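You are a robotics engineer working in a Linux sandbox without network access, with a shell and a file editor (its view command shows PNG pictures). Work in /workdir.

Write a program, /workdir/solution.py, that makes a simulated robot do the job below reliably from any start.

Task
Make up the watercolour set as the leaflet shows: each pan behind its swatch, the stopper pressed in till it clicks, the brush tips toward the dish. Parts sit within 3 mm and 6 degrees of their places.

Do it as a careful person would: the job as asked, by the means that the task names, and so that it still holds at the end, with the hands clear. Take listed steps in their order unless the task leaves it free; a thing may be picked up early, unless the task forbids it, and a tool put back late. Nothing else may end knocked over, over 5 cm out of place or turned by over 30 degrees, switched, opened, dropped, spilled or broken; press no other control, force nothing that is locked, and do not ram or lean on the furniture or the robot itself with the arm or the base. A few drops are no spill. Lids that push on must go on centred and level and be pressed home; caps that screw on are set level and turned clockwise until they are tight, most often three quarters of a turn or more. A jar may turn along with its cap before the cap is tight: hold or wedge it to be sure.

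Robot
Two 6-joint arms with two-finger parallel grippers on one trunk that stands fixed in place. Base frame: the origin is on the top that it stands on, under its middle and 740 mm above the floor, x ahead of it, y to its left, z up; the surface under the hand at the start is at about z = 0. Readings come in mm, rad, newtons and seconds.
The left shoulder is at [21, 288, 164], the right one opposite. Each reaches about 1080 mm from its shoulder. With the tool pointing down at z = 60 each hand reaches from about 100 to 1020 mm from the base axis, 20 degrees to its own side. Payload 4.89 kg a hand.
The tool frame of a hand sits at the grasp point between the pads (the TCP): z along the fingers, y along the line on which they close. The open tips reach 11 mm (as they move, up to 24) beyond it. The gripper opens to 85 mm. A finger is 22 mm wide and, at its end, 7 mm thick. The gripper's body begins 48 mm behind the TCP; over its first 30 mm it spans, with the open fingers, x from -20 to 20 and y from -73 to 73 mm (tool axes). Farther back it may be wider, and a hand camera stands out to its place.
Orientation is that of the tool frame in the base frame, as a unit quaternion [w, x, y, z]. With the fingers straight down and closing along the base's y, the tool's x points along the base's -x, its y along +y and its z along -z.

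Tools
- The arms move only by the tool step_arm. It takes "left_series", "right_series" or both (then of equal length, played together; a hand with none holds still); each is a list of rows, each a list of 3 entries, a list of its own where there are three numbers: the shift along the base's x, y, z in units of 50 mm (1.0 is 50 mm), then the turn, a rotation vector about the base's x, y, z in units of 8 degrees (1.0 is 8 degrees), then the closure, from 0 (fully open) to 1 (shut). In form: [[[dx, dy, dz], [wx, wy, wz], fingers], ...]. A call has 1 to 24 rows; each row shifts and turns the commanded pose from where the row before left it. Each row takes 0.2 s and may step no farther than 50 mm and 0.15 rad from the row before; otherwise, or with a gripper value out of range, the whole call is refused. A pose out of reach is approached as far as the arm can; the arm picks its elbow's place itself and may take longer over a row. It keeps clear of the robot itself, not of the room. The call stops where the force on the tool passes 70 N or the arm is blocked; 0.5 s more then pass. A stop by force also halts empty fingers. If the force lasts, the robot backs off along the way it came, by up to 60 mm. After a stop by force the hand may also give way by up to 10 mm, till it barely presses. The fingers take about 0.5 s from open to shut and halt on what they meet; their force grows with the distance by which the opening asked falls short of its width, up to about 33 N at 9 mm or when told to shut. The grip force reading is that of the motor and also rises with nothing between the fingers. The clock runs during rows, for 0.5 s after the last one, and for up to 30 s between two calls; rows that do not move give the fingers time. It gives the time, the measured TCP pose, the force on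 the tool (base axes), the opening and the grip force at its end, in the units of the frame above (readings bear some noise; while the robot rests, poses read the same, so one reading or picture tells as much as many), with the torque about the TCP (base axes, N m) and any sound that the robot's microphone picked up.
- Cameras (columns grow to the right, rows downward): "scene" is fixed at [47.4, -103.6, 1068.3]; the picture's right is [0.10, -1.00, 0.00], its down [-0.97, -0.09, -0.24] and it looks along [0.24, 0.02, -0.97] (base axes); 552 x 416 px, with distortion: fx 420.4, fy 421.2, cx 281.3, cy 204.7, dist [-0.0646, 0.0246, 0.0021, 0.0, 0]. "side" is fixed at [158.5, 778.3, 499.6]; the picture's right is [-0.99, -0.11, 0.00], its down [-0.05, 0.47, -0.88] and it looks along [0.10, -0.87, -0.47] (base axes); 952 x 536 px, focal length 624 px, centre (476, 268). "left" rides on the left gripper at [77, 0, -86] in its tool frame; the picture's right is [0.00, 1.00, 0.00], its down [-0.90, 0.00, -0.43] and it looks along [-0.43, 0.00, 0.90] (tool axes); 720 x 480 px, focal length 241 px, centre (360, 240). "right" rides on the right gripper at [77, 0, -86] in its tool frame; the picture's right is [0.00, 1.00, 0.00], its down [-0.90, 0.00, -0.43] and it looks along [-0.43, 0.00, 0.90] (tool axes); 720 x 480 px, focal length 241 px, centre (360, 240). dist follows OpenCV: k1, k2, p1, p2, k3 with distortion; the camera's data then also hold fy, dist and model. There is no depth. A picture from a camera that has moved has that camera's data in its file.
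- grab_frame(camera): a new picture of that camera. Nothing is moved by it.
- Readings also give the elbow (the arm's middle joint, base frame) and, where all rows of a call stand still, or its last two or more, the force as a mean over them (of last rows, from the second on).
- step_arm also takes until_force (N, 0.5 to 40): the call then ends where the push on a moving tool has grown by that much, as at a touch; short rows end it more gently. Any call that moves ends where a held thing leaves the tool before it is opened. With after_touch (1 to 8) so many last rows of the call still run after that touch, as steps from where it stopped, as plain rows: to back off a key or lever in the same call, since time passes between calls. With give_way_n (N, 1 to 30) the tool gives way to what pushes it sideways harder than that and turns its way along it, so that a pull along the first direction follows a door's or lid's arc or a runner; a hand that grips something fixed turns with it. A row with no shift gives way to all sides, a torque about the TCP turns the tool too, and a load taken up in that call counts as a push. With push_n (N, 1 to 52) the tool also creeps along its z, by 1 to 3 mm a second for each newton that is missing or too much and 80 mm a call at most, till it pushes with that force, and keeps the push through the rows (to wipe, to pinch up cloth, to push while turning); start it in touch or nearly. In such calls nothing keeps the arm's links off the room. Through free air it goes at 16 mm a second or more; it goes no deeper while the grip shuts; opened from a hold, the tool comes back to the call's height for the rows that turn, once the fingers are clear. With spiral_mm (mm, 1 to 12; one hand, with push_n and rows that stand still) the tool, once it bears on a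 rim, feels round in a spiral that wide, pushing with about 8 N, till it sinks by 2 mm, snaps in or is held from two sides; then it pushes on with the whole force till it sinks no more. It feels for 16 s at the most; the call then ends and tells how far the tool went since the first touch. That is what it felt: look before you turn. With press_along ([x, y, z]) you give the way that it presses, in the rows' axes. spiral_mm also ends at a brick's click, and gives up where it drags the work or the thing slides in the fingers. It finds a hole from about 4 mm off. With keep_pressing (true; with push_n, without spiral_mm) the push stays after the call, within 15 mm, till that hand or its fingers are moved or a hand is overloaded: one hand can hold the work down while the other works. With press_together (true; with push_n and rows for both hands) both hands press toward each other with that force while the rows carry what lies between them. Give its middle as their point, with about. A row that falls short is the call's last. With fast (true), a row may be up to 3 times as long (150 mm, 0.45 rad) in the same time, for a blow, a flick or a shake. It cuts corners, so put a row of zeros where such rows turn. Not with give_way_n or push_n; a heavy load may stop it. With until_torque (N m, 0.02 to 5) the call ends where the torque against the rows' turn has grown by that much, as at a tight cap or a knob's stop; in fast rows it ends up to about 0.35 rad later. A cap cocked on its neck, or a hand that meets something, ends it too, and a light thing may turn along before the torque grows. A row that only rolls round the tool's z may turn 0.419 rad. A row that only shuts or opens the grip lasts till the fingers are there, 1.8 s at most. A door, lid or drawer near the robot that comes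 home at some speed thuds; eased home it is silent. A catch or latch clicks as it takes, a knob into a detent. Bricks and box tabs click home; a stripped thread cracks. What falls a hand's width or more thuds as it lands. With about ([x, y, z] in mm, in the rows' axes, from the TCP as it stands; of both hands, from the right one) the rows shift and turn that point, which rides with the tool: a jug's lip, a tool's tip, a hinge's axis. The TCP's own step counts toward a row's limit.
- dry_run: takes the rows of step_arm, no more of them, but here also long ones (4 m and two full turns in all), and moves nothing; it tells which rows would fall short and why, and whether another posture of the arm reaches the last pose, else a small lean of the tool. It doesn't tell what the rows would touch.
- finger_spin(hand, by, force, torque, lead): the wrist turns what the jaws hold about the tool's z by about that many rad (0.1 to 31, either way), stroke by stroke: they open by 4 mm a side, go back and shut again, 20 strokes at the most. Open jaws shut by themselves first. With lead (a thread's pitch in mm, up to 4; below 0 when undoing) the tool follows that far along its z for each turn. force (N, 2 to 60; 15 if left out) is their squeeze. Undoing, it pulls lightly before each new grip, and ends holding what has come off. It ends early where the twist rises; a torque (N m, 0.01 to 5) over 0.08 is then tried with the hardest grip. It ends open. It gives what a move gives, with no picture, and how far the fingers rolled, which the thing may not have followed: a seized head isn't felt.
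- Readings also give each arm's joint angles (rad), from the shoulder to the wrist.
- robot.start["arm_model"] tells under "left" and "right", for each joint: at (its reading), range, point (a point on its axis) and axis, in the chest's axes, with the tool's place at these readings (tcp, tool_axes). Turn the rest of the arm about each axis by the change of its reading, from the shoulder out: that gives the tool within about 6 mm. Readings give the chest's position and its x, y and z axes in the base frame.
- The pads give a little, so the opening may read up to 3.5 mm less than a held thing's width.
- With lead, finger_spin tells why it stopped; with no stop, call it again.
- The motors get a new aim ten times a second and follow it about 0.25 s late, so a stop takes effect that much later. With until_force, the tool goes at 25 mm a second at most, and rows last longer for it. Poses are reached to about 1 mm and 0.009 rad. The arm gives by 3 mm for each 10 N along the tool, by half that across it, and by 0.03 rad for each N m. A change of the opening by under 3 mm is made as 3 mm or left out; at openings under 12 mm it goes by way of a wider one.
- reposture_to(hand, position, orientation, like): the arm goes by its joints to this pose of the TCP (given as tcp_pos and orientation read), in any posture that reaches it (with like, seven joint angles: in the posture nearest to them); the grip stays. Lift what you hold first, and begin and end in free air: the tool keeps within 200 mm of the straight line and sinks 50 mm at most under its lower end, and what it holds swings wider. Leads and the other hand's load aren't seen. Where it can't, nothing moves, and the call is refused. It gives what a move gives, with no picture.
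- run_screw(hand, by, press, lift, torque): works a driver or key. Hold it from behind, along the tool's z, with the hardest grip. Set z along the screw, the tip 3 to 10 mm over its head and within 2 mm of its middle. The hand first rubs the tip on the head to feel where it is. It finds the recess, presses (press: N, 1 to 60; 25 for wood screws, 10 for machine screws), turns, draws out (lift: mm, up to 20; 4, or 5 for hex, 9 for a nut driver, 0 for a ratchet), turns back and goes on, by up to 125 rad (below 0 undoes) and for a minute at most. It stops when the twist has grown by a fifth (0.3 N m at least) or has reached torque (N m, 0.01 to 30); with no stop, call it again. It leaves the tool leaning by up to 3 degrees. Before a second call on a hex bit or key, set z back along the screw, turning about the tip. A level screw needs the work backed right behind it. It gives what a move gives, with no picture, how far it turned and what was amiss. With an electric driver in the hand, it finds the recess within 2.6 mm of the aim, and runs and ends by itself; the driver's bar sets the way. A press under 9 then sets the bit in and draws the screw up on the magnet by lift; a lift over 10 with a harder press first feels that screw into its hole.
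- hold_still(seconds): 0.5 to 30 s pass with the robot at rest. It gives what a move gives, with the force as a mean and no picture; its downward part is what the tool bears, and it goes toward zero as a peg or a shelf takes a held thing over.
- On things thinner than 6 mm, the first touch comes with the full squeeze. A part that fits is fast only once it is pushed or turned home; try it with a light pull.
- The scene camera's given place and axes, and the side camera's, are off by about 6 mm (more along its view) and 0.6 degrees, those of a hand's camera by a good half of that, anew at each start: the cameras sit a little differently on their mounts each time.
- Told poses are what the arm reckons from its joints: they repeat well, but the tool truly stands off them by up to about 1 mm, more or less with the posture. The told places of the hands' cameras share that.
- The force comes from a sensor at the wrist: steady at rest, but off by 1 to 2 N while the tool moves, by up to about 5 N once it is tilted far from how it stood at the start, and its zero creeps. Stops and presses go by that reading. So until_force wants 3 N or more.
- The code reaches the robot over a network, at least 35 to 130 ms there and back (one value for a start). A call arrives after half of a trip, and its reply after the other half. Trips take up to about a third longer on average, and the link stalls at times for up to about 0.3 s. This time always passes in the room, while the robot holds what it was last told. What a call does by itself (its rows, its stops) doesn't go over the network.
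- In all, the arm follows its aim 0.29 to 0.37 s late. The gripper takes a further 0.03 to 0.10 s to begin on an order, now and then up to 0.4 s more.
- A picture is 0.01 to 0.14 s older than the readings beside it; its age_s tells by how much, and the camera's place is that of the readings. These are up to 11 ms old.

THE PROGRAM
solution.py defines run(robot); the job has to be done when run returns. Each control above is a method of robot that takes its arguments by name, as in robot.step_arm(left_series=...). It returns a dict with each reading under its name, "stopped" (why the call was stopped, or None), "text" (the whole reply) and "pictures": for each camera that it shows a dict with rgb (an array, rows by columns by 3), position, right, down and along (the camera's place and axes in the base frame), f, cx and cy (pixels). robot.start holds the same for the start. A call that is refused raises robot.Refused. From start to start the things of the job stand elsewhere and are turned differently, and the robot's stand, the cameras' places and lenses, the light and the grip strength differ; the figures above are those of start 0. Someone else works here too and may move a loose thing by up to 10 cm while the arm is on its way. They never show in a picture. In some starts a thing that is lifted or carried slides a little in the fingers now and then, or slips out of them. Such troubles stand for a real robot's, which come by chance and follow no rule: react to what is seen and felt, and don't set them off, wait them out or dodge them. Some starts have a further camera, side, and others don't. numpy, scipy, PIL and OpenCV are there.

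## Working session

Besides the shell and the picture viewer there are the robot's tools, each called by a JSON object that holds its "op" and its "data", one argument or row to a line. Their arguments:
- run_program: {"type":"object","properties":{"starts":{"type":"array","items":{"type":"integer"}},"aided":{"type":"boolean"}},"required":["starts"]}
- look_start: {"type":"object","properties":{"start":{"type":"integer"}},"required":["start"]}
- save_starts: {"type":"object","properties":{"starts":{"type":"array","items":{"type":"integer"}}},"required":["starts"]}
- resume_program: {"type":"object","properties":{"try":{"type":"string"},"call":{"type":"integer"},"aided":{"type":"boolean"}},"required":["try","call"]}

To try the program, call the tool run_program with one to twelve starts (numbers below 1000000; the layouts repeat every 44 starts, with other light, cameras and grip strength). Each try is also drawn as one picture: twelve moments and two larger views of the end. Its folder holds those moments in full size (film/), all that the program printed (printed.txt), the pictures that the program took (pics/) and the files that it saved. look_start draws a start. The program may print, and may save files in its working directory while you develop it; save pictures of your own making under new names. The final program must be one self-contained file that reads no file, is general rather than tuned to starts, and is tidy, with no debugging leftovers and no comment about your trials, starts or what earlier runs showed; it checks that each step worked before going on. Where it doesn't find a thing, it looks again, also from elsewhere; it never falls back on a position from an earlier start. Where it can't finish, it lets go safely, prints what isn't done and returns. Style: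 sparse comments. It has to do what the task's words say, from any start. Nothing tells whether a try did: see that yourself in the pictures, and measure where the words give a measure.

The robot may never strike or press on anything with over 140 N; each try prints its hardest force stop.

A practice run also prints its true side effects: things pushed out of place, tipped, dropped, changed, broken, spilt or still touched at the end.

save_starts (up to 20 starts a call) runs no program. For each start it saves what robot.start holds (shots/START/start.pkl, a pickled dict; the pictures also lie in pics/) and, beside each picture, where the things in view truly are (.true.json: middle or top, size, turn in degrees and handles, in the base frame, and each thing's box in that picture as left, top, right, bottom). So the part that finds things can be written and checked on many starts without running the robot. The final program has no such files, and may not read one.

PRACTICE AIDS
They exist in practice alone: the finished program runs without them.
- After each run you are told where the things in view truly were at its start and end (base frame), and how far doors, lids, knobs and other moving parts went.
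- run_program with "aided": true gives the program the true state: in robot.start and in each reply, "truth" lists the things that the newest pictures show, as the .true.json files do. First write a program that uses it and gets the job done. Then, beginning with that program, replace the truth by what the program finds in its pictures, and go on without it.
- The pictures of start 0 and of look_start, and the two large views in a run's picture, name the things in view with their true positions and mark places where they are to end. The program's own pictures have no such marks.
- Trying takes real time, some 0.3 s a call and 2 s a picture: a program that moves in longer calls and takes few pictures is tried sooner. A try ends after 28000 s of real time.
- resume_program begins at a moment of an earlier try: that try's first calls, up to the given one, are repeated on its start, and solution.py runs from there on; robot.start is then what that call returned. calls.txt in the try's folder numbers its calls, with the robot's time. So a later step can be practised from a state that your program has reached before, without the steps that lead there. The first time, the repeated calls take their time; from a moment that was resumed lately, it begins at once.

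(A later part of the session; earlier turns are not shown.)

{"op": "run_program", "data": {
  "starts": [1,13,17,21,22,23,24,26,27,28,29,31]
}}

```text
start 1: the program ran to its end; ended at 700 s after 571 calls; force stops 0; side effects: none; picture: runs/016_start1/film.png
truly, at the start (base frame, mm): yellow paint pan middle [130.0, 183.0, 8.0], turned -52.0 degrees; orange paint pan middle [128.0, 234.0, 8.0], turned -81.0 degrees; red paint pan middle [316.0, 284.0, 8.0], turned -91.0 degrees; pink paint pan middle [247.0, 380.0, 8.0], turned -85.0 degrees; purple paint pan middle [367.0, 184.0, 8.0], turned -5.0 degrees; blue paint pan middle [197.0, 387.0, 8.0], turned -101.0 degrees; teal paint pan middle [262.0, 280.0, 8.0], turned -63.0 degrees; green paint pan middle [308.0, 183.0, 8.0], turned -118.0 degrees; beige paint pan middle [177.0, 281.0, 8.0], turned -101.0 degrees; brown paint pan middle [256.0, 337.0, 8.0], turned -88.0 degrees; grey paint pan middle [210.0, 169.0, 8.0], turned -114.0 degrees; black paint pan middle [222.0, 231.0, 8.0], turned -131.0 degrees; mixing dish middle [91.0, -235.0, 9.0], turned -93.0 degrees; water pot middle [34.0, -155.0, 21.0], turned 70.0 degrees; brush rest middle [118.0, 65.0, 12.0], turned -164.0 degrees; small cane brush middle [343.0, -252.0, 24.0], turned -90.0 degrees
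truly, at the end (base frame, mm): yellow paint pan middle [319.0, 108.0, 20.0], turned 90.0 degrees; orange paint pan middle [319.0, 81.0, 20.0], turned 90.0 degrees; red paint pan middle [319.0, 54.0, 20.0], turned -90.0 degrees; pink paint pan middle [319.0, 27.0, 20.0], turned -90.0 degrees; purple paint pan middle [319.0, 0.0, 20.0], turned -89.0 degrees; blue paint pan middle [319.0, -27.0, 20.0], turned -91.0 degrees; teal paint pan middle [268.0, 108.0, 20.0], turned 90.0 degrees; green paint pan middle [267.0, 81.0, 20.0], turned -90.0 degrees; beige paint pan middle [267.0, 54.0, 20.0], turned -90.0 degrees; brown paint pan middle [267.0, 27.0, 20.0], turned -90.0 degrees; grey paint pan middle [267.0, 0.0, 20.0], turned -90.0 degrees; black paint pan middle [267.0, -27.0, 20.0], turned 90.0 degrees; mixing dish middle [215.0, -87.0, 22.0], turned -122.0 degrees; water pot middle [303.0, -88.0, 33.0], turned 68.0 degrees; brush rest middle [203.0, 89.0, 24.0], turned -90.0 degrees; small cane brush middle [217.0, 35.0, 36.0], turned -91.0 degrees
                                                                                                                                                                                                                                                                                                                                                                                                                                                                                                                                                                                                                                                                                                                                                                                                                                                                                                                                                                                                                                                                                                                                                                                                                                                                                                                                                                              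                                                                                                                                                                                                                                                                                                                                                                                                                                                                                                                                                                                                                                                                                                                                                                                                                                                                                                                                                                                                                                                                                                                                                                                                                 
end

start 13: the program ran to its end; ended at 626 s after 515 calls; force stops 0; side effects: none; picture: runs/016_start13/film.png
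truly, at the start (base frame, mm): yellow paint pan middle [359.0, 187.0, 8.0], turned -85.0 degrees; orange paint pan middle [230.0, 128.0, 8.0], turned -109.0 degrees; red paint pan middle [511.0, 228.0, 8.0], turned -120.0 degrees; pink paint pan middle [222.0, 329.0, 8.0], turned -63.0 degrees; purple paint pan middle [473.0, 168.0, 8.0], turned -99.0 degrees; blue paint pan middle [329.0, 331.0, 8.0], turned -104.0 degrees; teal paint pan middle [418.0, 285.0, 8.0], turned -70.0 degrees; green paint pan middle [351.0, 276.0, 8.0], turned -86.0 degrees; beige paint pan middle [180.0, 258.0, 8.0], turned -84.0 degrees; brown paint pan middle [443.0, 366.0, 8.0], turned -114.0 degrees; grey paint pan middle [287.0, 174.0, 8.0], turned -74.0 degrees; black paint pan middle [481.0, 94.0, 8.0], turned -102.0 degrees; mixing dish middle [226.0, -292.0, 9.0], turned -62.0 degrees; water pot middle [194.0, 64.0, 21.0], turned -37.0 degrees; brush rest middle [196.0, -63.0, 12.0], turned 93.0 degrees; small cane brush middle [443.0, -252.0, 24.0], turned -90.0 degrees
truly, at the end (base frame, mm): yellow paint pan middle [419.0, 109.0, 20.0], turned 90.0 degrees; orange paint pan middle [419.0, 81.0, 20.0], turned 90.0 degrees; red paint pan middle [419.0, 54.0, 20.0], turned -90.0 degrees; pink paint pan middle [419.0, 28.0, 20.0], turned -90.0 degrees; purple paint pan middle [419.0, 1.0, 20.0], turned 90.0 degrees; blue paint pan middle [419.0, -27.0, 20.0], turned 90.0 degrees; teal paint pan middle [367.0, 108.0, 20.0], turned 90.0 degrees; green paint pan middle [367.0, 82.0, 20.0], turned 90.0 degrees; beige paint pan middle [367.0, 54.0, 20.0], turned -89.0 degrees; brown paint pan middle [367.0, 28.0, 20.0], turned -91.0 degrees; grey paint pan middle [367.0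, 0.0, 20.0], turned -89.0 degrees; black paint pan middle [367.0, -27.0, 20.0], turned -90.0 degrees; mixing dish middle [316.0, -88.0, 22.0], turned -33.0 degrees; water pot middle [403.0, -87.0, 33.0], turned -37.0 degrees; brush rest middle [302.0, 88.0, 24.0], turned -90.0 degrees; small cane brush middle [317.0, 35.0, 36.0], turned -90.0 degrees
                                                                                                                                                                                                                                                                                                                                                                                                                                                                                                                                                                                                                                                                                                                                                                                                                                                                                                                                                                                                                                                                                                                                                                                                                                                                                                                                                                                                                                                                                                                                                                                                                                                                                                                                                                                                                                                                                                                                                                                                                                                                                                                              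                                                                                                                                                                                                                                                                                                                                                                                                                                                                 
end

start 17: the program ran to its end; ended at 1125 s after 853 calls; force stops 0; side effects: none; picture: runs/016_start17/film.png
truly, at the start (base frame, mm): yellow paint pan middle [373.0, 70.0, 8.0], turned -79.0 degrees; orange paint pan middle [178.0, 108.0, 8.0], turned -52.0 degrees; red paint pan middle [418.0, 178.0, 8.0], turned -117.0 degrees; pink paint pan middle [313.0, 282.0, 8.0], turned -178.0 degrees; purple paint pan middle [477.0, 23.0, 8.0], turned -164.0 degrees; blue paint pan middle [226.0, 187.0, 8.0], turned -103.0 degrees; teal paint pan middle [426.0, 63.0, 8.0], turned -62.0 degrees; green paint pan middle [484.0, 136.0, 8.0], turned 108.0 degrees; beige paint pan middle [341.0, 204.0, 8.0], turned -103.0 degrees; brown paint pan middle [431.0, 247.0, 8.0], turned -89.0 degrees; grey paint pan middle [221.0, -34.0, 8.0], turned 3.0 degrees; black paint pan middle [243.0, 99.0, 8.0], turned -95.0 degrees; mixing dish middle [148.0, -302.0, 9.0], turned -30.0 degrees; water pot middle [46.0, -182.0, 21.0], turned -91.0 degrees; brush rest middle [213.0, -99.0, 12.0], turned 141.0 degrees; small cane brush middle [443.0, -352.0, 24.0], turned -90.0 degrees
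truly, at the end (base frame, mm): yellow paint pan middle [419.0, 8.0, 20.0], turned -90.0 degrees; orange paint pan middle [418.0, -19.0, 20.0], turned 90.0 degrees; red paint pan middle [418.0, -46.0, 20.0], turned -90.0 degrees; pink paint pan middle [419.0, -73.0, 20.0], turned 90.0 degrees; purple paint pan middle [419.0, -100.0, 20.0], turned 90.0 degrees; blue paint pan middle [419.0, -127.0, 20.0], turned -90.0 degrees; teal paint pan middle [366.0, 8.0, 20.0], turned 90.0 degrees; green paint pan middle [366.0, -19.0, 20.0], turned -91.0 degrees; beige paint pan middle [367.0, -46.0, 20.0], turned 90.0 degrees; brown paint pan middle [367.0, -73.0, 20.0], turned -90.0 degrees; grey paint pan middle [367.0, -100.0, 20.0], turned -90.0 degrees; black paint pan middle [366.0, -127.0, 20.0], turned -90.0 degrees; mixing dish middle [315.0, -188.0, 21.0], turned -29.0 degrees; water pot middle [403.0, -188.0, 33.0], turned 117.0 degrees; brush rest middle [302.0, -74.0, 24.0], turned -90.0 degrees; small cane brush middle [317.0, -64.0, 36.0], turned -90.0 degrees
                                                                                                                                                                                                                                                                                                                                                                                                                                                                                                                                                                                                                                                                                                                                                                                                                                                                                                                                                                                                                                                                                                                                                                                                                                                                                                                                                                 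                                                                                                                                                                                                                                                                                                                                                                                                                                                                                                                                                                                                                                                                                                                                                                                                                                                                                                                                                                                                                                                                                                                                                                                                                              
end

start 21: the program ran to its end; ended at 579 s after 497 calls; force stops 0; side effects: none; picture: runs/016_start21/film.png
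truly, at the start (base frame, mm): yellow paint pan middle [368.0, 164.0, 8.0], turned -89.0 degrees; orange paint pan middle [279.0, 225.0, 8.0], turned -49.0 degrees; red paint pan middle [425.0, 279.0, 8.0], turned -128.0 degrees; pink paint pan middle [391.0, 394.0, 8.0], turned 169.0 degrees; purple paint pan middle [486.0, 193.0, 8.0], turned -77.0 degrees; blue paint pan middle [350.0, 332.0, 8.0], turned 56.0 degrees; teal paint pan middle [363.0, 286.0, 8.0], turned -85.0 degrees; green paint pan middle [488.0, 149.0, 8.0], turned -89.0 degrees; beige paint pan middle [422.0, 212.0, 8.0], turned -136.0 degrees; brown paint pan middle [480.0, 327.0, 8.0], turned -85.0 degrees; grey paint pan middle [215.0, 172.0, 8.0], turned -127.0 degrees; black paint pan middle [345.0, 233.0, 8.0], turned -92.0 degrees; mixing dish middle [294.0, -290.0, 9.0], turned -99.0 degrees; water pot middle [204.0, -395.0, 21.0], turned -49.0 degrees; brush rest middle [178.0, 92.0, 12.0], turned 0.0 degrees; small cane brush middle [443.0, -252.0, 24.0], turned -90.0 degrees
truly, at the end (base frame, mm): yellow paint pan middle [418.0, 108.0, 20.0], turned -89.0 degrees; orange paint pan middle [419.0, 82.0, 20.0], turned 90.0 degrees; red paint pan middle [419.0, 54.0, 20.0], turned -89.0 degrees; pink paint pan middle [419.0, 27.0, 20.0], turned 91.0 degrees; purple paint pan middle [419.0, 0.0, 20.0], turned -90.0 degrees; blue paint pan middle [419.0, -27.0, 20.0], turned -90.0 degrees; teal paint pan middle [366.0, 108.0, 20.0], turned 90.0 degrees; green paint pan middle [367.0, 81.0, 20.0], turned 89.0 degrees; beige paint pan middle [367.0, 54.0, 20.0], turned -90.0 degrees; brown paint pan middle [367.0, 27.0, 20.0], turned -89.0 degrees; grey paint pan middle [367.0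, 0.0, 20.0], turned 90.0 degrees; black paint pan middle [367.0, -27.0, 20.0], turned -90.0 degrees; mixing dish middle [316.0, -88.0, 21.0], turned 143.0 degrees; water pot middle [404.0, -87.0, 33.0], turned 4.0 degrees; brush rest middle [302.0, 26.0, 24.0], turned 90.0 degrees; small cane brush middle [317.0, 35.0, 36.0], turned -89.0 degrees
                                                                                                                                                                                                                                                                                                                                                                                                                                                                                                                                                                                                                                                                                                                                                                                                                                                                                                                                                                                                                                                                                                                                                                                                                                                                                                                                                                                                                                                                                                                                                                                                                                                                                                                                                                                                                                                                                                                                                                                                                                                                                                                                  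                                                                                                                                                                                                                                                                                                                                                                                                                                                             
end

start 22: the program ran to its end; ended at 601 s after 504 calls; force stops 0; side effects: none; picture: runs/016_start22/film.png
truly, at the start (base frame, mm): yellow paint pan middle [258.0, 122.0, 8.0], turned -105.0 degrees; orange paint pan middle [93.0, 119.0, 8.0], turned -79.0 degrees; red paint pan middle [429.0, 193.0, 8.0], turned -88.0 degrees; pink paint pan middle [310.0, 233.0, 8.0], turned -95.0 degrees; purple paint pan middle [353.0, 156.0, 8.0], turned -64.0 degrees; blue paint pan middle [178.0, 290.0, 8.0], turned -122.0 degrees; teal paint pan middle [370.0, 108.0, 8.0], turned -68.0 degrees; green paint pan middle [308.0, 146.0, 8.0], turned 6.0 degrees; beige paint pan middle [81.0, 208.0, 8.0], turned 98.0 degrees; brown paint pan middle [371.0, 292.0, 8.0], turned -107.0 degrees; grey paint pan middle [166.0, 166.0, 8.0], turned -118.0 degrees; black paint pan middle [191.0, 223.0, 8.0], turned 105.0 degrees; mixing dish middle [219.0, -268.0, 9.0], turned 119.0 degrees; water pot middle [61.0, -159.0, 21.0], turned 5.0 degrees; brush rest middle [87.0, 50.0, 12.0], turned 50.0 degrees; small cane brush middle [343.0, -302.0, 24.0], turned -90.0 degrees
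truly, at the end (base frame, mm): yellow paint pan middle [318.0, 57.0, 20.0], turned -90.0 degrees; orange paint pan middle [318.0, 30.0, 20.0], turned 89.0 degrees; red paint pan middle [319.0, 4.0, 20.0], turned 90.0 degrees; pink paint pan middle [319.0, -24.0, 20.0], turned -90.0 degrees; purple paint pan middle [318.0, -51.0, 20.0], turned -90.0 degrees; blue paint pan middle [318.0, -78.0, 20.0], turned 90.0 degrees; teal paint pan middle [266.0, 57.0, 20.0], turned 90.0 degrees; green paint pan middle [267.0, 30.0, 20.0], turned 90.0 degrees; beige paint pan middle [266.0, 3.0, 20.0], turned 90.0 degrees; brown paint pan middle [267.0, -24.0, 20.0], turned -90.0 degrees; grey paint pan middle [267.0, -51.0, 20.0], turned -90.0 degrees; black paint pan middle [266.0, -78.0, 20.0], turned 91.0 degrees; mixing dish middle [214.0, -138.0, 22.0], turned -33.0 degrees; water pot middle [303.0, -139.0, 33.0], turned -146.0 degrees; brush rest middle [202.0, -24.0, 24.0], turned 90.0 degrees; small cane brush middle [218.0, -16.0, 36.0], turned -90.0 degrees
                                                                                                                                                                                                                                                                                                                                                                                                                                                                                                                                                                                                                                                                                                                                                                                                                                                                                                                                                                                                                                                                                                                                                                                                                                                                                                                                                                           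                                                                                                                                                                                                                                                                                                                                                                                                                                                                                                                                                                                                                                                                                                                                                                                                                                                                                                                                                                                                                                                                                                                                                                                                                    
end

start 23: the program ran to its end; ended at 590 s after 490 calls; force stops 0; side effects: none; picture: runs/016_start23/film.png
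truly, at the start (base frame, mm): yellow paint pan middle [342.0, 163.0, 8.0], turned -98.0 degrees; orange paint pan middle [191.0, 227.0, 8.0], turned -66.0 degrees; red paint pan middle [474.0, 268.0, 8.0], turned -88.0 degrees; pink paint pan middle [400.0, 382.0, 8.0], turned -98.0 degrees; purple paint pan middle [487.0, 103.0, 8.0], turned -87.0 degrees; blue paint pan middle [284.0, 229.0, 8.0], turned -133.0 degrees; teal paint pan middle [431.0, 182.0, 8.0], turned -73.0 degrees; green paint pan middle [410.0, 275.0, 8.0], turned -124.0 degrees; beige paint pan middle [287.0, 299.0, 8.0], turned 93.0 degrees; brown paint pan middle [357.0, 332.0, 8.0], turned -57.0 degrees; grey paint pan middle [230.0, 142.0, 8.0], turned -99.0 degrees; black paint pan middle [355.0, 222.0, 8.0], turned -93.0 degrees; mixing dish middle [194.0, -242.0, 9.0], turned -110.0 degrees; water pot middle [297.0, -179.0, 21.0], turned 38.0 degrees; brush rest middle [160.0, -162.0, 12.0], turned -38.0 degrees; small cane brush middle [443.0, -252.0, 24.0], turned -90.0 degrees
truly, at the end (base frame, mm): yellow paint pan middle [419.0, 109.0, 20.0], turned -90.0 degrees; orange paint pan middle [419.0, 81.0, 20.0], turned 90.0 degrees; red paint pan middle [419.0, 54.0, 20.0], turned 90.0 degrees; pink paint pan middle [419.0, 27.0, 20.0], turned -90.0 degrees; purple paint pan middle [419.0, 1.0, 20.0], turned -90.0 degrees; blue paint pan middle [419.0, -27.0, 20.0], turned 89.0 degrees; teal paint pan middle [367.0, 108.0, 20.0], turned 90.0 degrees; green paint pan middle [367.0, 81.0, 20.0], turned -90.0 degrees; beige paint pan middle [367.0, 55.0, 20.0], turned 90.0 degrees; brown paint pan middle [367.0, 27.0, 20.0], turned -91.0 degrees; grey paint pan middle [367.0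, 0.0, 20.0], turned -89.0 degrees; black paint pan middle [367.0, -27.0, 20.0], turned -90.0 degrees; mixing dish middle [315.0, -87.0, 21.0], turned 97.0 degrees; water pot middle [403.0, -87.0, 33.0], turned -51.0 degrees; brush rest middle [302.0, 89.0, 24.0], turned 90.0 degrees; small cane brush middle [317.0, 35.0, 36.0], turned -90.0 degrees
                                                                                                                                                                                                                                                                                                                                                                                                                                                                                                                                                                                                                                                                                                                                                                                                                                                                                                                                                                                                                                                                                                                                                                                                                                                                                                                                                                                                                                                                                                                                                                                                                                                                                                                                                                                                                                                                                                                                                                                                                                                                                                                                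                                                                                                                                                                                                                                                                                                                                                                                                                                                               
end

start 24: the program ran to its end; ended at 572 s after 479 calls; force stops 0; side effects: none; picture: runs/016_start24/film.png
truly, at the start (base frame, mm): yellow paint pan middle [356.0, 212.0, 8.0], turned 178.0 degrees; orange paint pan middle [230.0, 165.0, 8.0], turned -97.0 degrees; red paint pan middle [534.0, 318.0, 8.0], turned -116.0 degrees; pink paint pan middle [362.0, 403.0, 8.0], turned -97.0 degrees; purple paint pan middle [481.0, 206.0, 8.0], turned -75.0 degrees; blue paint pan middle [305.0, 379.0, 8.0], turned -78.0 degrees; teal paint pan middle [413.0, 332.0, 8.0], turned -75.0 degrees; green paint pan middle [487.0, 267.0, 8.0], turned 118.0 degrees; beige paint pan middle [200.0, 230.0, 8.0], turned -75.0 degrees; brown paint pan middle [325.0, 329.0, 8.0], turned -61.0 degrees; grey paint pan middle [180.0, 166.0, 8.0], turned -56.0 degrees; black paint pan middle [393.0, 274.0, 8.0], turned -81.0 degrees; mixing dish middle [223.0, -274.0, 9.0], turned -60.0 degrees; water pot middle [174.0, -41.0, 21.0], turned 126.0 degrees; brush rest middle [255.0, -128.0, 12.0], turned 84.0 degrees; small cane brush middle [443.0, -202.0, 24.0], turned -90.0 degrees
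truly, at the end (base frame, mm): yellow paint pan middle [419.0, 158.0, 20.0], turned -91.0 degrees; orange paint pan middle [419.0, 130.0, 20.0], turned 90.0 degrees; red paint pan middle [419.0, 104.0, 20.0], turned -90.0 degrees; pink paint pan middle [419.0, 76.0, 20.0], turned -90.0 degrees; purple paint pan middle [419.0, 50.0, 20.0], turned -90.0 degrees; blue paint pan middle [419.0, 23.0, 20.0], turned -90.0 degrees; teal paint pan middle [367.0, 158.0, 20.0], turned 90.0 degrees; green paint pan middle [367.0, 131.0, 20.0], turned -90.0 degrees; beige paint pan middle [367.0, 104.0, 20.0], turned -90.0 degrees; brown paint pan middle [367.0, 77.0, 20.0], turned -90.0 degrees; grey paint pan middle [367.0, 50.0, 20.0], turned -90.0 degrees; black paint pan middle [367.0, 23.0, 20.0], turned -90.0 degrees; mixing dish middle [315.0, -38.0, 21.0], turned -28.0 degrees; water pot middle [404.0, -38.0, 33.0], turned 127.0 degrees; brush rest middle [302.0, 76.0, 24.0], turned -90.0 degrees; small cane brush middle [317.0, 85.0, 36.0], turned -90.0 degrees
                                                                                                                                                                                                                                                                                                                                                                                                                                                                                                                                                                                                                                                                                                                                                                                                                                                                                                                                                                                                                                                                                                                                                                                                                                                                                                                                                                        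                                                                                                                                                                                                                                                                                                                                                                                                                                                                                                                                                                                                                                                                                                                                                                                                                                                                                                                                                                                                                                                                                                                                                                                                                       
end

start 26: the program ran to its end; ended at 574 s after 493 calls; force stops 0; side effects: none; picture: runs/016_start26/film.png
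truly, at the start (base frame, mm): yellow paint pan middle [295.0, 135.0, 8.0], turned -104.0 degrees; orange paint pan middle [104.0, 100.0, 8.0], turned -118.0 degrees; red paint pan middle [479.0, 212.0, 8.0], turned -114.0 degrees; pink paint pan middle [298.0, 305.0, 8.0], turned -109.0 degrees; purple paint pan middle [478.0, 124.0, 8.0], turned 48.0 degrees; blue paint pan middle [180.0, 167.0, 8.0], turned -123.0 degrees; teal paint pan middle [291.0, 224.0, 8.0], turned -109.0 degrees; green paint pan middle [400.0, 115.0, 8.0], turned -50.0 degrees; beige paint pan middle [238.0, 245.0, 8.0], turned -77.0 degrees; brown paint pan middle [401.0, 224.0, 8.0], turned -64.0 degrees; grey paint pan middle [218.0, 108.0, 8.0], turned -97.0 degrees; black paint pan middle [290.0, 175.0, 8.0], turned -93.0 degrees; mixing dish middle [232.0, -353.0, 9.0], turned -130.0 degrees; water pot middle [93.0, -213.0, 21.0], turned 70.0 degrees; brush rest middle [101.0, -76.0, 12.0], turned 103.0 degrees; small cane brush middle [393.0, -302.0, 24.0], turned -90.0 degrees
truly, at the end (base frame, mm): yellow paint pan middle [369.0, 58.0, 20.0], turned -90.0 degrees; orange paint pan middle [369.0, 30.0, 20.0], turned 90.0 degrees; red paint pan middle [369.0, 4.0, 20.0], turned -90.0 degrees; pink paint pan middle [369.0, -24.0, 20.0], turned -90.0 degrees; purple paint pan middle [369.0, -50.0, 20.0], turned -90.0 degrees; blue paint pan middle [369.0, -77.0, 20.0], turned -90.0 degrees; teal paint pan middle [317.0, 58.0, 20.0], turned -90.0 degrees; green paint pan middle [317.0, 31.0, 20.0], turned 90.0 degrees; beige paint pan middle [317.0, 4.0, 20.0], turned -90.0 degrees; brown paint pan middle [317.0, -23.0, 20.0], turned -90.0 degrees; grey paint pan middle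 [317.0, -50.0, 20.0], turned -90.0 degrees; black paint pan middle [317.0, -77.0, 20.0], turned -89.0 degrees; mixing dish middle [265.0, -138.0, 21.0], turned -160.0 degrees; water pot middle [353.0, -137.0, 33.0], turned 99.0 degrees; brush rest middle [252.0, -24.0, 24.0], turned -90.0 degrees; small cane brush middle [268.0, -15.0, 36.0], turned -90.0 degrees
                                                                                                                                                                                                                                                                                                                                                                                                                                                                                                                                                                                                                                                                                                                                                                                                                                                                                                                                                                                                                                                                                                                                                                                                                                                                                                                                                                                                                                                                                                                                                                                                                                                                                                                                                                                                                                                                                                                                                                                                                                                                                                                 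                                                                                                                                                                                                                                                                                                                                                                                                                                                                              
end

start 27: the program ran to its end; ended at 553 s after 491 calls; force stops 0; side effects: none; picture: runs/016_start27/film.png
truly, at the start (base frame, mm): yellow paint pan middle [359.0, 68.0, 8.0], turned -67.0 degrees; orange paint pan middle [185.0, 28.0, 8.0], turned -93.0 degrees; red paint pan middle [421.0, 194.0, 8.0], turned -95.0 degrees; pink paint pan middle [348.0, 267.0, 8.0], turned -128.0 degrees; purple paint pan middle [445.0, 92.0, 8.0], turned -107.0 degrees; blue paint pan middle [178.0, 242.0, 8.0], turned -135.0 degrees; teal paint pan middle [236.0, 87.0, 8.0], turned -79.0 degrees; green paint pan middle [399.0, 150.0, 8.0], turned -122.0 degrees; beige paint pan middle [345.0, 190.0, 8.0], turned -98.0 degrees; brown paint pan middle [430.0, 284.0, 8.0], turned -87.0 degrees; grey paint pan middle [303.0, 73.0, 8.0], turned -96.0 degrees; black paint pan middle [268.0, 135.0, 8.0], turned -69.0 degrees; mixing dish middle [217.0, -285.0, 9.0], turned -112.0 degrees; water pot middle [147.0, -50.0, 21.0], turned 20.0 degrees; brush rest middle [338.0, -317.0, 12.0], turned 149.0 degrees; small cane brush middle [443.0, -352.0, 24.0], turned -90.0 degrees
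truly, at the end (base frame, mm): yellow paint pan middle [419.0, 8.0, 20.0], turned -90.0 degrees; orange paint pan middle [419.0, -19.0, 20.0], turned -90.0 degrees; red paint pan middle [419.0, -46.0, 20.0], turned -90.0 degrees; pink paint pan middle [419.0, -73.0, 20.0], turned -90.0 degrees; purple paint pan middle [419.0, -101.0, 20.0], turned -90.0 degrees; blue paint pan middle [419.0, -127.0, 20.0], turned 90.0 degrees; teal paint pan middle [367.0, 8.0, 20.0], turned 89.0 degrees; green paint pan middle [367.0, -19.0, 20.0], turned -90.0 degrees; beige paint pan middle [367.0, -46.0, 20.0], turned 90.0 degrees; brown paint pan middle [367.0, -73.0, 20.0], turned -90.0 degrees; grey paint pan middle [367.0, -100.0, 20.0], turned -90.0 degrees; black paint pan middle [367.0, -128.0, 20.0], turned -90.0 degrees; mixing dish middle [315.0, -188.0, 21.0], turned -85.0 degrees; water pot middle [403.0, -188.0, 33.0], turned 110.0 degrees; brush rest middle [302.0, -12.0, 24.0], turned -90.0 degrees; small cane brush middle [287.0, -64.0, 36.0], turned -90.0 degrees
                                                                                                                                                                                                                                                                                                                                                                                                                                                                                                                                                                                                                                                                                                                                                                                                                                                                                                                                                                                                                                                                                                                                                                                                                                                                                                                                                               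                                                                                                                                                                                                                                                                                                                                                                                                                                                                                                                                                                                                                                                                                                                                                                                                                                                                                                                                                                                                                                                                                                                                                                                                                                
end

start 28: the program ran to its end; ended at 544 s after 490 calls; force stops 0; side effects: none; picture: runs/016_start28/film.png
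truly, at the start (base frame, mm): yellow paint pan middle [352.0, 188.0, 8.0], turned -100.0 degrees; orange paint pan middle [169.0, 159.0, 8.0], turned -79.0 degrees; red paint pan middle [488.0, 256.0, 8.0], turned -101.0 degrees; pink paint pan middle [413.0, 281.0, 8.0], turned -89.0 degrees; purple paint pan middle [401.0, 167.0, 8.0], turned -96.0 degrees; blue paint pan middle [235.0, 289.0, 8.0], turned -59.0 degrees; teal paint pan middle [355.0, 274.0, 8.0], turned -114.0 degrees; green paint pan middle [489.0, 155.0, 8.0], turned -69.0 degrees; beige paint pan middle [215.0, 209.0, 8.0], turned -128.0 degrees; brown paint pan middle [324.0, 372.0, 8.0], turned 55.0 degrees; grey paint pan middle [208.0, 56.0, 8.0], turned -64.0 degrees; black paint pan middle [426.0, 218.0, 8.0], turned -87.0 degrees; mixing dish middle [277.0, -341.0, 9.0], turned -73.0 degrees; water pot middle [169.0, -237.0, 21.0], turned 71.0 degrees; small cane brush middle [443.0, -252.0, 24.0], turned -90.0 degrees; brush rest middle [304.0, -204.0, 12.0], turned -73.0 degrees
truly, at the end (base frame, mm): yellow paint pan middle [419.0, 108.0, 20.0], turned -91.0 degrees; orange paint pan middle [419.0, 81.0, 20.0], turned 90.0 degrees; red paint pan middle [419.0, 54.0, 20.0], turned -90.0 degrees; pink paint pan middle [419.0, 27.0, 20.0], turned -90.0 degrees; purple paint pan middle [419.0, 0.0, 20.0], turned -91.0 degrees; blue paint pan middle [419.0, -27.0, 20.0], turned -90.0 degrees; teal paint pan middle [367.0, 108.0, 20.0], turned -90.0 degrees; green paint pan middle [367.0, 81.0, 20.0], turned 90.0 degrees; beige paint pan middle [367.0, 54.0, 20.0], turned -90.0 degrees; brown paint pan middle [367.0, 27.0, 20.0], turned 90.0 degrees; grey paint pan middle [367.0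, 0.0, 20.0], turned -90.0 degrees; black paint pan middle [367.0, -27.0, 20.0], turned -90.0 degrees; mixing dish middle [315.0, -88.0, 21.0], turned 167.0 degrees; water pot middle [403.0, -88.0, 33.0], turned 72.0 degrees; brush rest middle [302.0, 26.0, 24.0], turned 90.0 degrees; small cane brush middle [318.0, 35.0, 36.0], turned -90.0 degrees
                                                                                                                                                                                                                                                                                                                                                                                                                                                                                                                                                                                                                                                                                                                                                                                                                                                                                                                                                                                                                                                                                                                                                                                                                                                                                                                                                                                                                                                                                                                                                                                                                                                                                                                                                                                                                                                                                                                                                                                                                                                                                                                                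                                                                                                                                                                                                                                                                                                                                                                                                                                                               
end

start 29: the program ran to its end; ended at 671 s after 508 calls; force stops 0; side effects: none; picture: runs/016_start29/film.png
truly, at the start (base frame, mm): yellow paint pan middle [360.0, 163.0, 8.0], turned -101.0 degrees; orange paint pan middle [159.0, 192.0, 8.0], turned -79.0 degrees; red paint pan middle [469.0, 231.0, 8.0], turned -96.0 degrees; pink paint pan middle [363.0, 337.0, 8.0], turned -98.0 degrees; purple paint pan middle [495.0, 177.0, 8.0], turned -96.0 degrees; blue paint pan middle [196.0, 352.0, 8.0], turned -129.0 degrees; teal paint pan middle [356.0, 285.0, 8.0], turned -89.0 degrees; green paint pan middle [422.0, 164.0, 8.0], turned -93.0 degrees; beige paint pan middle [261.0, 271.0, 8.0], turned -114.0 degrees; brown paint pan middle [310.0, 325.0, 8.0], turned -92.0 degrees; grey paint pan middle [268.0, 176.0, 8.0], turned 17.0 degrees; black paint pan middle [352.0, 221.0, 8.0], turned 72.0 degrees; mixing dish middle [194.0, -280.0, 9.0], turned -78.0 degrees; water pot middle [432.0, -395.0, 21.0], turned -129.0 degrees; brush rest middle [180.0, 69.0, 12.0], turned 59.0 degrees; small cane brush middle [443.0, -252.0, 24.0], turned -90.0 degrees
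truly, at the end (base frame, mm): yellow paint pan middle [419.0, 108.0, 20.0], turned -90.0 degrees; orange paint pan middle [419.0, 81.0, 20.0], turned 90.0 degrees; red paint pan middle [419.0, 54.0, 20.0], turned 90.0 degrees; pink paint pan middle [419.0, 27.0, 20.0], turned -90.0 degrees; purple paint pan middle [419.0, 0.0, 20.0], turned -90.0 degrees; blue paint pan middle [419.0, -27.0, 20.0], turned -90.0 degrees; teal paint pan middle [367.0, 108.0, 20.0], turned 90.0 degrees; green paint pan middle [367.0, 81.0, 20.0], turned 90.0 degrees; beige paint pan middle [367.0, 54.0, 20.0], turned -90.0 degrees; brown paint pan middle [367.0, 27.0, 20.0], turned -90.0 degrees; grey paint pan middle [367.0, 0.0, 20.0], turned -90.0 degrees; black paint pan middle [367.0, -27.0, 20.0], turned -89.0 degrees; mixing dish middle [316.0, -88.0, 21.0], turned 96.0 degrees; water pot middle [404.0, -87.0, 33.0], turned -156.0 degrees; brush rest middle [302.0, 26.0, 24.0], turned -90.0 degrees; small cane brush middle [317.0, 35.0, 36.0], turned -89.0 degrees
                                                                                                                                                                                                                                                                                                                                                                                                                                                                                                                                                                                                                                                                                                                                                                                                                                                                                                                                                                                                                                                                                                                                                                                                                                                                                                                                                                              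                                                                                                                                                                                                                                                                                                                                                                                                                                                                                                                                                                                                                                                                                                                                                                                                                                                                                                                                                                                                                                                                                                                                                                                                                 
end

start 31: the program ran to its end; ended at 572 s after 492 calls; force stops 0; side effects: none; picture: runs/016_start31/film.png
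truly, at the start (base frame, mm): yellow paint pan middle [352.0, 171.0, 8.0], turned -90.0 degrees; orange paint pan middle [201.0, 203.0, 8.0], turned -98.0 degrees; red paint pan middle [497.0, 258.0, 8.0], turned -107.0 degrees; pink paint pan middle [372.0, 331.0, 8.0], turned -83.0 degrees; purple paint pan middle [485.0, 159.0, 8.0], turned -106.0 degrees; blue paint pan middle [279.0, 375.0, 8.0], turned 96.0 degrees; teal paint pan middle [387.0, 289.0, 8.0], turned -85.0 degrees; green paint pan middle [453.0, 244.0, 8.0], turned 178.0 degrees; beige paint pan middle [259.0, 268.0, 8.0], turned -66.0 degrees; brown paint pan middle [434.0, 338.0, 8.0], turned -60.0 degrees; grey paint pan middle [294.0, 168.0, 8.0], turned -67.0 degrees; black paint pan middle [229.0, 114.0, 8.0], turned -132.0 degrees; mixing dish middle [220.0, -287.0, 9.0], turned -159.0 degrees; water pot middle [533.0, -386.0, 21.0], turned -152.0 degrees; brush rest middle [177.0, -32.0, 12.0], turned -162.0 degrees; small cane brush middle [443.0, -252.0, 24.0], turned -90.0 degrees
truly, at the end (base frame, mm): yellow paint pan middle [419.0, 108.0, 20.0], turned -90.0 degrees; orange paint pan middle [419.0, 81.0, 20.0], turned 90.0 degrees; red paint pan middle [420.0, 54.0, 20.0], turned -90.0 degrees; pink paint pan middle [419.0, 27.0, 20.0], turned -90.0 degrees; purple paint pan middle [420.0, 0.0, 20.0], turned -90.0 degrees; blue paint pan middle [419.0, -27.0, 20.0], turned -90.0 degrees; teal paint pan middle [367.0, 108.0, 20.0], turned 90.0 degrees; green paint pan middle [367.0, 81.0, 20.0], turned -91.0 degrees; beige paint pan middle [367.0, 54.0, 20.0], turned -90.0 degrees; brown paint pan middle [367.0, 27.0, 20.0], turned -90.0 degrees; grey paint pan middle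 [367.0, 0.0, 20.0], turned -90.0 degrees; black paint pan middle [367.0, -27.0, 20.0], turned 90.0 degrees; mixing dish middle [315.0, -88.0, 21.0], turned 22.0 degrees; water pot middle [403.0, -87.0, 33.0], turned 178.0 degrees; brush rest middle [302.0, 26.0, 24.0], turned -90.0 degrees; small cane brush middle [317.0, 35.0, 36.0], turned -90.0 degrees
                                                                                                                                                                                                                                                                                                                                                                                                                                                                                                                                                                                                                                                                                                                                                                                                                                                                                                                                                                                                                                                                                                                                                                                                                                                                                                                                                                                                                                                                                                                                                                                                                                                                                                                                                                                                                                                                                                                                                                                                                                                                                                                         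                                                                                                                                                                                                                                                                                                                                                                                                                                                                      
end
```

```bash
cd /workdir && N=16 python st.py 016 | cut -c1-140; grep -h -E "^The set|^Not done" runs/016_*/printed.txt | sort | uniq -c
```

```text
== 016_start1 retries 4/19
    v29 purple pan pre 0.0 [0. 0.]
    v29 (left,0,0p0) purple pan: the purple pan is not where it was
    v97 (right,180,0p0) The set is made up.
== 016_start13 retries 3/19
    v79 right rest pre 0.0 [0. 0.]
    v79 (right,90,-12p0) right rest: the right rest is not where it was
    v96 (right,180,0p0) The set is made up.
== 016_start17 retries 4/19
    v60 pink pan hand 0.96 slid [ 0.5 -0.   0.3] [-0. -4. -0.]
    v98 grey pan pre 0.22 [-3.3 -1.4]
    v98 (left,180,12p0) grey pan: the grey pan is not where it was
    v102 grey pan pre 0.66 [-2.6 -1.7]
    v102 (right,0,0p0) grey pan: the fingers missed the grey pan
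    v105 grey pan pre 0.38 [-0.8 -2.6]
    v105 (right,0,-12p0) grey pan: the grey pan is not where it was
    v108 grey pan pre 0.52 [-1.6 -0. ]
    v108 (right,0,0p0) grey pan: the grey pan is not where it was
    v111 grey pan pre 0.38 [0.5 0. ]
    v111 (right,0,0p0) grey pan: the grey pan is not where it was
    v163 seated pot 0.33 5  seated 0.33 [-3.9 -2.8  0. ] 0.0
    v164 seated stopper 0.9 seated 0.9 [ 1.9  0.4 -0. ] -0.41
    v164 seated pot 0.19 18 seated 0.19 [-2.3 -0.4  0. ] 0.03
    v165 seated stopper 0.9 seated 0.98 [ 1.7  0.6 -0. ] -0.35
    v166 blue pan pre 1.0 [ 0.9 -2.3]
== 016_start21 retries 3/19
    v92 (right,180,0p0) The set is made up.
== 016_start22 retries 1/19
    v89 (right,180,0p0) The set is made up.
== 016_start23 retries 0/19
    v77 STOP 486.0 [221.1  73.5  59.5] stopped in row 3 (right hand): the held thing left the tool; the commanded pose is now the measured o
    v77 (right,-90,0p0) right rest: stopped in row 3 (right hand): the held thing left the tool; the commanded pose is now the measured one
    v92 (right,180,0p0) The set is made up.
== 016_start24 retries 1/19
    v90 (right,180,0p0) The set is made up.
== 016_start26 retries 2/19
    v57 black pan pre 0.0 [0. 0.]
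    v57 (left,180,0p0) black pan: the black pan is not where it was
    v93 (right,180,0p0) The set is made up.
== 016_start27 retries 4/19
    v66 pot hand 0.56 slid [-0.  0.  0.] [-0.  0. -0.]
    v86 back brush hand 0.82 slid [ 0.2  0.  -3.8] [-0.  3. -0.]
    v92 (right,0,0p0) The set is made up.
== 016_start28 retries 1/19
    v63 pot held 0.52
    v90 (right,180,0p0) The set is made up.
== 016_start29 retries 2/19
    v90 (right,180,0p0) The set is made up.
== 016_start31 retries 3/19
    v47 beige pan hand 1.0 slid [-0.5 -0.   0.8] [-0.  4. -0.]
    v56 grey pan hand 0.98 slid [-0.   0.  -2.5] [0. 0. 0.]
    v64 pot hand 0.84 slid [-0.1  0.  -9.8] [0. 0. 0.]
    v92 (right,180,0p0) The set is made up.
     12 The set is made up.
```

```bash
cd /workdir && grep -n -A14 "STOP" runs/016_start23/printed.txt | cut -c1-150; echo; awk '/v98\]/{f=1} f' runs/016_start17/printed.txt | grep -v -E "tray|^  hand|^grip|^held" | grep -v -E "seated .* (1.0|0.[89])" | cut -c1-130 | head -90
```

```text
170:STOP 486.0 [221.1  73.5  59.5] stopped in row 3 (right hand): the held thing left the tool; the commanded pose is now the measured one
171-right rest: stopped in row 3 (right hand): the held thing left the tool; the commanded pose is now the measured one
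172-[v78] [v79] stock right rest [220.28  75.67   0.  ] 152.15 0.0 1.0 -0.1
173-[s17] plan right rest ('left', 90, 0) 0 27.0 365.1 True
174-[v80] pre right rest 1.0 70 [-0.6  -0.53  0.  ]
175-grip 14.1 [-0.5  0.1  0.4] at [-0.26 -0.14 -0.01]
176-[v81] held 1.0 [ 0.2   0.34 32.71] bias [-0.   -0.05 -0.18] [-0.36  0.01 -0.01]
177-[v82]   tray 1.0 239 [-0.51  0.61  0.26] 0.07
178-  hand 1.0 slid [ 0.03 -0.01  0.02] [-0.1   0.02 -0.02] rel [-1.1  -0.31 16.35] [-0.56 -0.28 -0.11]
179-  down 0 aim [0. 0.] end [ 0.06 -0.05 -0.45] [0.8  1.12 5.8 ] [-0.02  0.01 -0.02]
180-[v83]   tray 1.0 240 [-0.19 -0.3   0.21] 0.01
181-seated right rest 1.0 70 [-0.33 -0.1   0.  ] -0.09
182-[s18] plan back brush ('right', 180, 0) 0 25.0 498.1 True
183-[v84] pre back brush 0.96 116 [ 0.21 -0.19 -0.  ]
184-grip 11.5 [-0.2 -0.3 -0.2] at [-0.12  0.53  0.45]

[v98] pre grey pan 0.22 11 [-3.28 -1.45  0.  ]
grey pan: the grey pan is not where it was
[v99] [v100] [v101] stock grey pan [381.52 -98.15  28.31] 0.99 4.61 0.53 0.76
[s24] plan grey pan ('right', 0, 0) 0 44.0 246.5 True
[v102] pre grey pan 0.66 33 [-2.65 -1.69  0.  ]
grey pan: the fingers missed the grey pan
[v103] [v104] stock grey pan [390.77 -95.57  17.19] -2.54 5.95 0.53 0.52
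[s25] plan grey pan ('right', 0, -12) 0 44.0 692.6 True
[v105] pre grey pan 0.38 19 [-0.84 -2.62  0.  ]
grey pan: the grey pan is not where it was
[v106] [v107] stock grey pan [379.8  -93.73  30.24] 0.22 5.04 0.46 0.78
[s26] plan grey pan ('right', 0, 0) 0 44.0 702.6 True
[v108] pre grey pan 0.52 26 [-1.65 -0.03  0.  ]
grey pan: the grey pan is not where it was
[v109] [v110] stock grey pan [389.26 -99.4   18.  ] 94.38 0.0 0.48 0.6
[s27] plan grey pan ('right', 0, 0) 0 44.0 712.7 True
[v111] pre grey pan 0.38 19 [ 0.47  0.01 -0.  ]
grey pan: the grey pan is not where it was
[v112] [v113] [v114] [v115] [v116] [v117] [v118] [v119] [v120] [v121] [v122] [v123] [v124] [v125] [v126] stock blue pan [199.77   
stock grey pan [221.65 -33.7   -0.  ] 3.09 0.0 1.0 0.03
stock black pan [243.7   99.47  -0.  ] 85.02 0.0 0.99 0.22
stock left rest [ 299.25 -292.38    0.  ] 58.34 0.0 1.0 -0.1
stock right rest [212.89 -98.27   0.  ] 140.45 0.0 0.99 -0.1
stock dish [ 148.12 -301.      0.  ] 0.08 0.0 0.99 -0.09
stock pot [  46.29 -181.18   -0.  ] 3.23 0.0 0.98 -0.09
stock stopper [ 311.85 -404.79    0.  ] -1.88 0.0 0.95 -0.07
stock back brush [ 443.8  -351.65   18.  ] -89.93 0.0 0.99 -0.09
stock front brush [ 487.87 -351.68   18.  ] -89.67 0.0 0.91 -0.05
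[s28] plan grey pan ('left', 0, -12) 0 44.0 776.7 True
[v127] pre grey pan 1.0 50 [ 0.17 -0.09  0.  ]
[v128] held 1.0 [-2.73  0.21 36.66] bias [ 0.   -0.   -0.13] [ 0.    0.04 -0.  ]
  down 0 aim [0. 0.] end [0.09 0.18 0.05] [1.01 0.3  1.4 ] [-0.07  0.13  0.05]
[s29] plan black pan ('left', 180, 0) 0 44.0 826.3 True
[v131] pre black pan 1.0 50 [0.01 0.28 0.  ]
[v132] held 1.0 [-0.19  0.15 29.89] bias [ 0.01  0.   -0.04] [ 0.   -0.08  0.02]
  down 0 aim [0. 0.] end [0.1  0.2  0.43] [-0.5 -0.   1.3] [-0.05 -0.06  0.01]
[s30] plan pot ('right', 90, -12) 0 53.0 759.7 True
[v135] pre pot 0.96 92 [ 0.24  0.11 -0.  ]
[v136] held 0.88 [-5.95  0.14 41.58] bias [0.01 0.01 0.05] [ 0.03 -0.01  0.  ]
  down 0 aim [0. 0.] end [ 0.67  0.27 -0.36] [-0.51  1.33  0.8 ] [-0.16  0.01  0.02]
[s31] plan dish ('left', 255, 0) 1 61.0 853.1 True
[v139] pre dish 1.0 100 [ 0.5  -0.13  0.  ]
[v140] held 0.86 [-0.22  0.12 28.44] bias [ 0.01  0.   -0.01] [ 0.03 -0.03  0.  ]
  down 0 aim [0. 0.] end [-0.05 -0.75  0.54] [-0.1 -0.6  1.5] [0.09 0.01 0.02]
[s32] plan stopper ('right', 330, -12) 0 53.0 887.9 True
[v143] pre stopper 1.0 48 [0.34 0.31 0.  ]
[v144] held 0.95 [-2.89  0.16 32.58] bias [ 0.01  0.01 -0.09] [0.01 0.   0.  ]
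SOUND heard snap
  down 0 aim [0. 0.] end [0.52 0.29 0.95] [ 1.7  -0.76 -0.6 ] [0.09 0.25 0.03]
press [0.36 0.8  0.67] [0.9 0.3 2. ] True
[s33] plan left rest ('right', -90, 0) 0 27.0 955.9 True
[v147] pre left rest 1.0 70 [0.04 0.01 0.  ]
[v148] held 1.0 [ 0.01  0.12 32.94] bias [ 0.    0.07 -0.22] [0.45 0.01 0.  ]
  down 0 aim [0. 0.] end [-0.76 -0.63 -0.67] [ 0.61 -0.29  5.4 ] [-0.16 -0.06  0.03]
[s34] plan right rest ('right', -90, 0) 0 27.0 985.5 True
[v151] pre right rest 1.0 70 [0.11 0.2  0.  ]
[v152] held 0.91 [ 0.02  0.35 32.47] bias [ 0.   -0.    0.04] [-0.03 -0.01  0.01]
  down 0 aim [0. 0.] end [-0.03 -0.04  0.13] [0.31 0.   1.6 ] [-0.03  0.06  0.03]
[s35] plan back brush ('right', 0, 0) 0 25.0 1011.1 True
[v155] pre back brush 0.98 122 [-0.4   0.12 -0.  ]
[v156] held 0.91 [-22.05   0.18  20.15] bias [ 0.01  0.01 -0.12] [0.01 0.06 0.01]
  down 0 aim [0. 0.] end [-0.67 -0.27 -0.51] [ 2.21 -0.48  5.7 ] [-0.12  0.04  0.01]
[s36] plan front brush ('right', 0, 0) 0 25.0 1048.1 True
[v159] pre front brush 0.98 122 [-0.41  0.29 -0.  ]
[v160] held 0.9 [-22.29   0.25  20.2 ] bias [ 0.01  0.01 -0.22] [0.01 0.12 0.01]
  down 0 aim [0. 0.] end [ 0.03  0.29 -0.65] [0.  0.9 1.1] [-0.1   0.02  0.02]
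seated front brush 0.77 96 [-0.25  0.21 -0.  ] -0.67
seated pot 0.33 5 [-3.9  -2.83  0.02] 0.0
seated pot 0.19 18 [-2.32 -0.35  0.  ] 0.03
[s37] plan blue pan ('right', 0, 0) 0 44.0 1080.5 True
[v166] pre blue pan 1.0 50 [ 0.86 -2.31  0.  ]
[v167] held 1.0 [-0.82  0.1  29.95] bias [-0.   -0.   -0.04] [-0.    0.03 -0.01]
  down 0 aim [0. 0.] end [0.17 0.51 4.69] [0.  0.5 0.6] [-0.1  -0.01  0.03]
  down 1 aim [ 0.   -0.25] end [-0.08  0.28 -0.52] [ 0.5  -0.89  5.7 ] [-0.13 -0.03  0.01]
The set is made up.

                                                                                                                                  
end
```

```bash
cd /workdir && cat u13.py u11.py; python u13.py 016_start17 98 100 102 105
```

```text
from dev import *
run=sys.argv[1]; ims=[]
for k in sys.argv[2:]:
    v=RV(run,int(k))
    im=cv2.resize(vis(v),(480,320),interpolation=cv2.INTER_AREA); cv2.putText(im,k,(5,20),0,0.7,(255,255,0),2); ims.append(im)
while len(ims)%3: ims.append(ims[0]*0)
save('v/a.png',np.vstack([np.hstack(ims[i:i+3]) for i in range(0,len(ims),3)]))
from dev import *
run=sys.argv[1]; ims=[]
R=float(sys.argv[2]); 
for k in sys.argv[3:]:
    v=RV(run,int(k))
    im=crop(v,v.tool([0,0,30]),R,400); cv2.putText(im,k,(5,20),0,0.7,(255,255,0),2); ims.append(im)
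while len(ims)%4: ims.append(ims[0]*0)
save('v/a.png',np.vstack([np.hstack(ims[i:i+4]) for i in range(0,len(ims),4)]))
```

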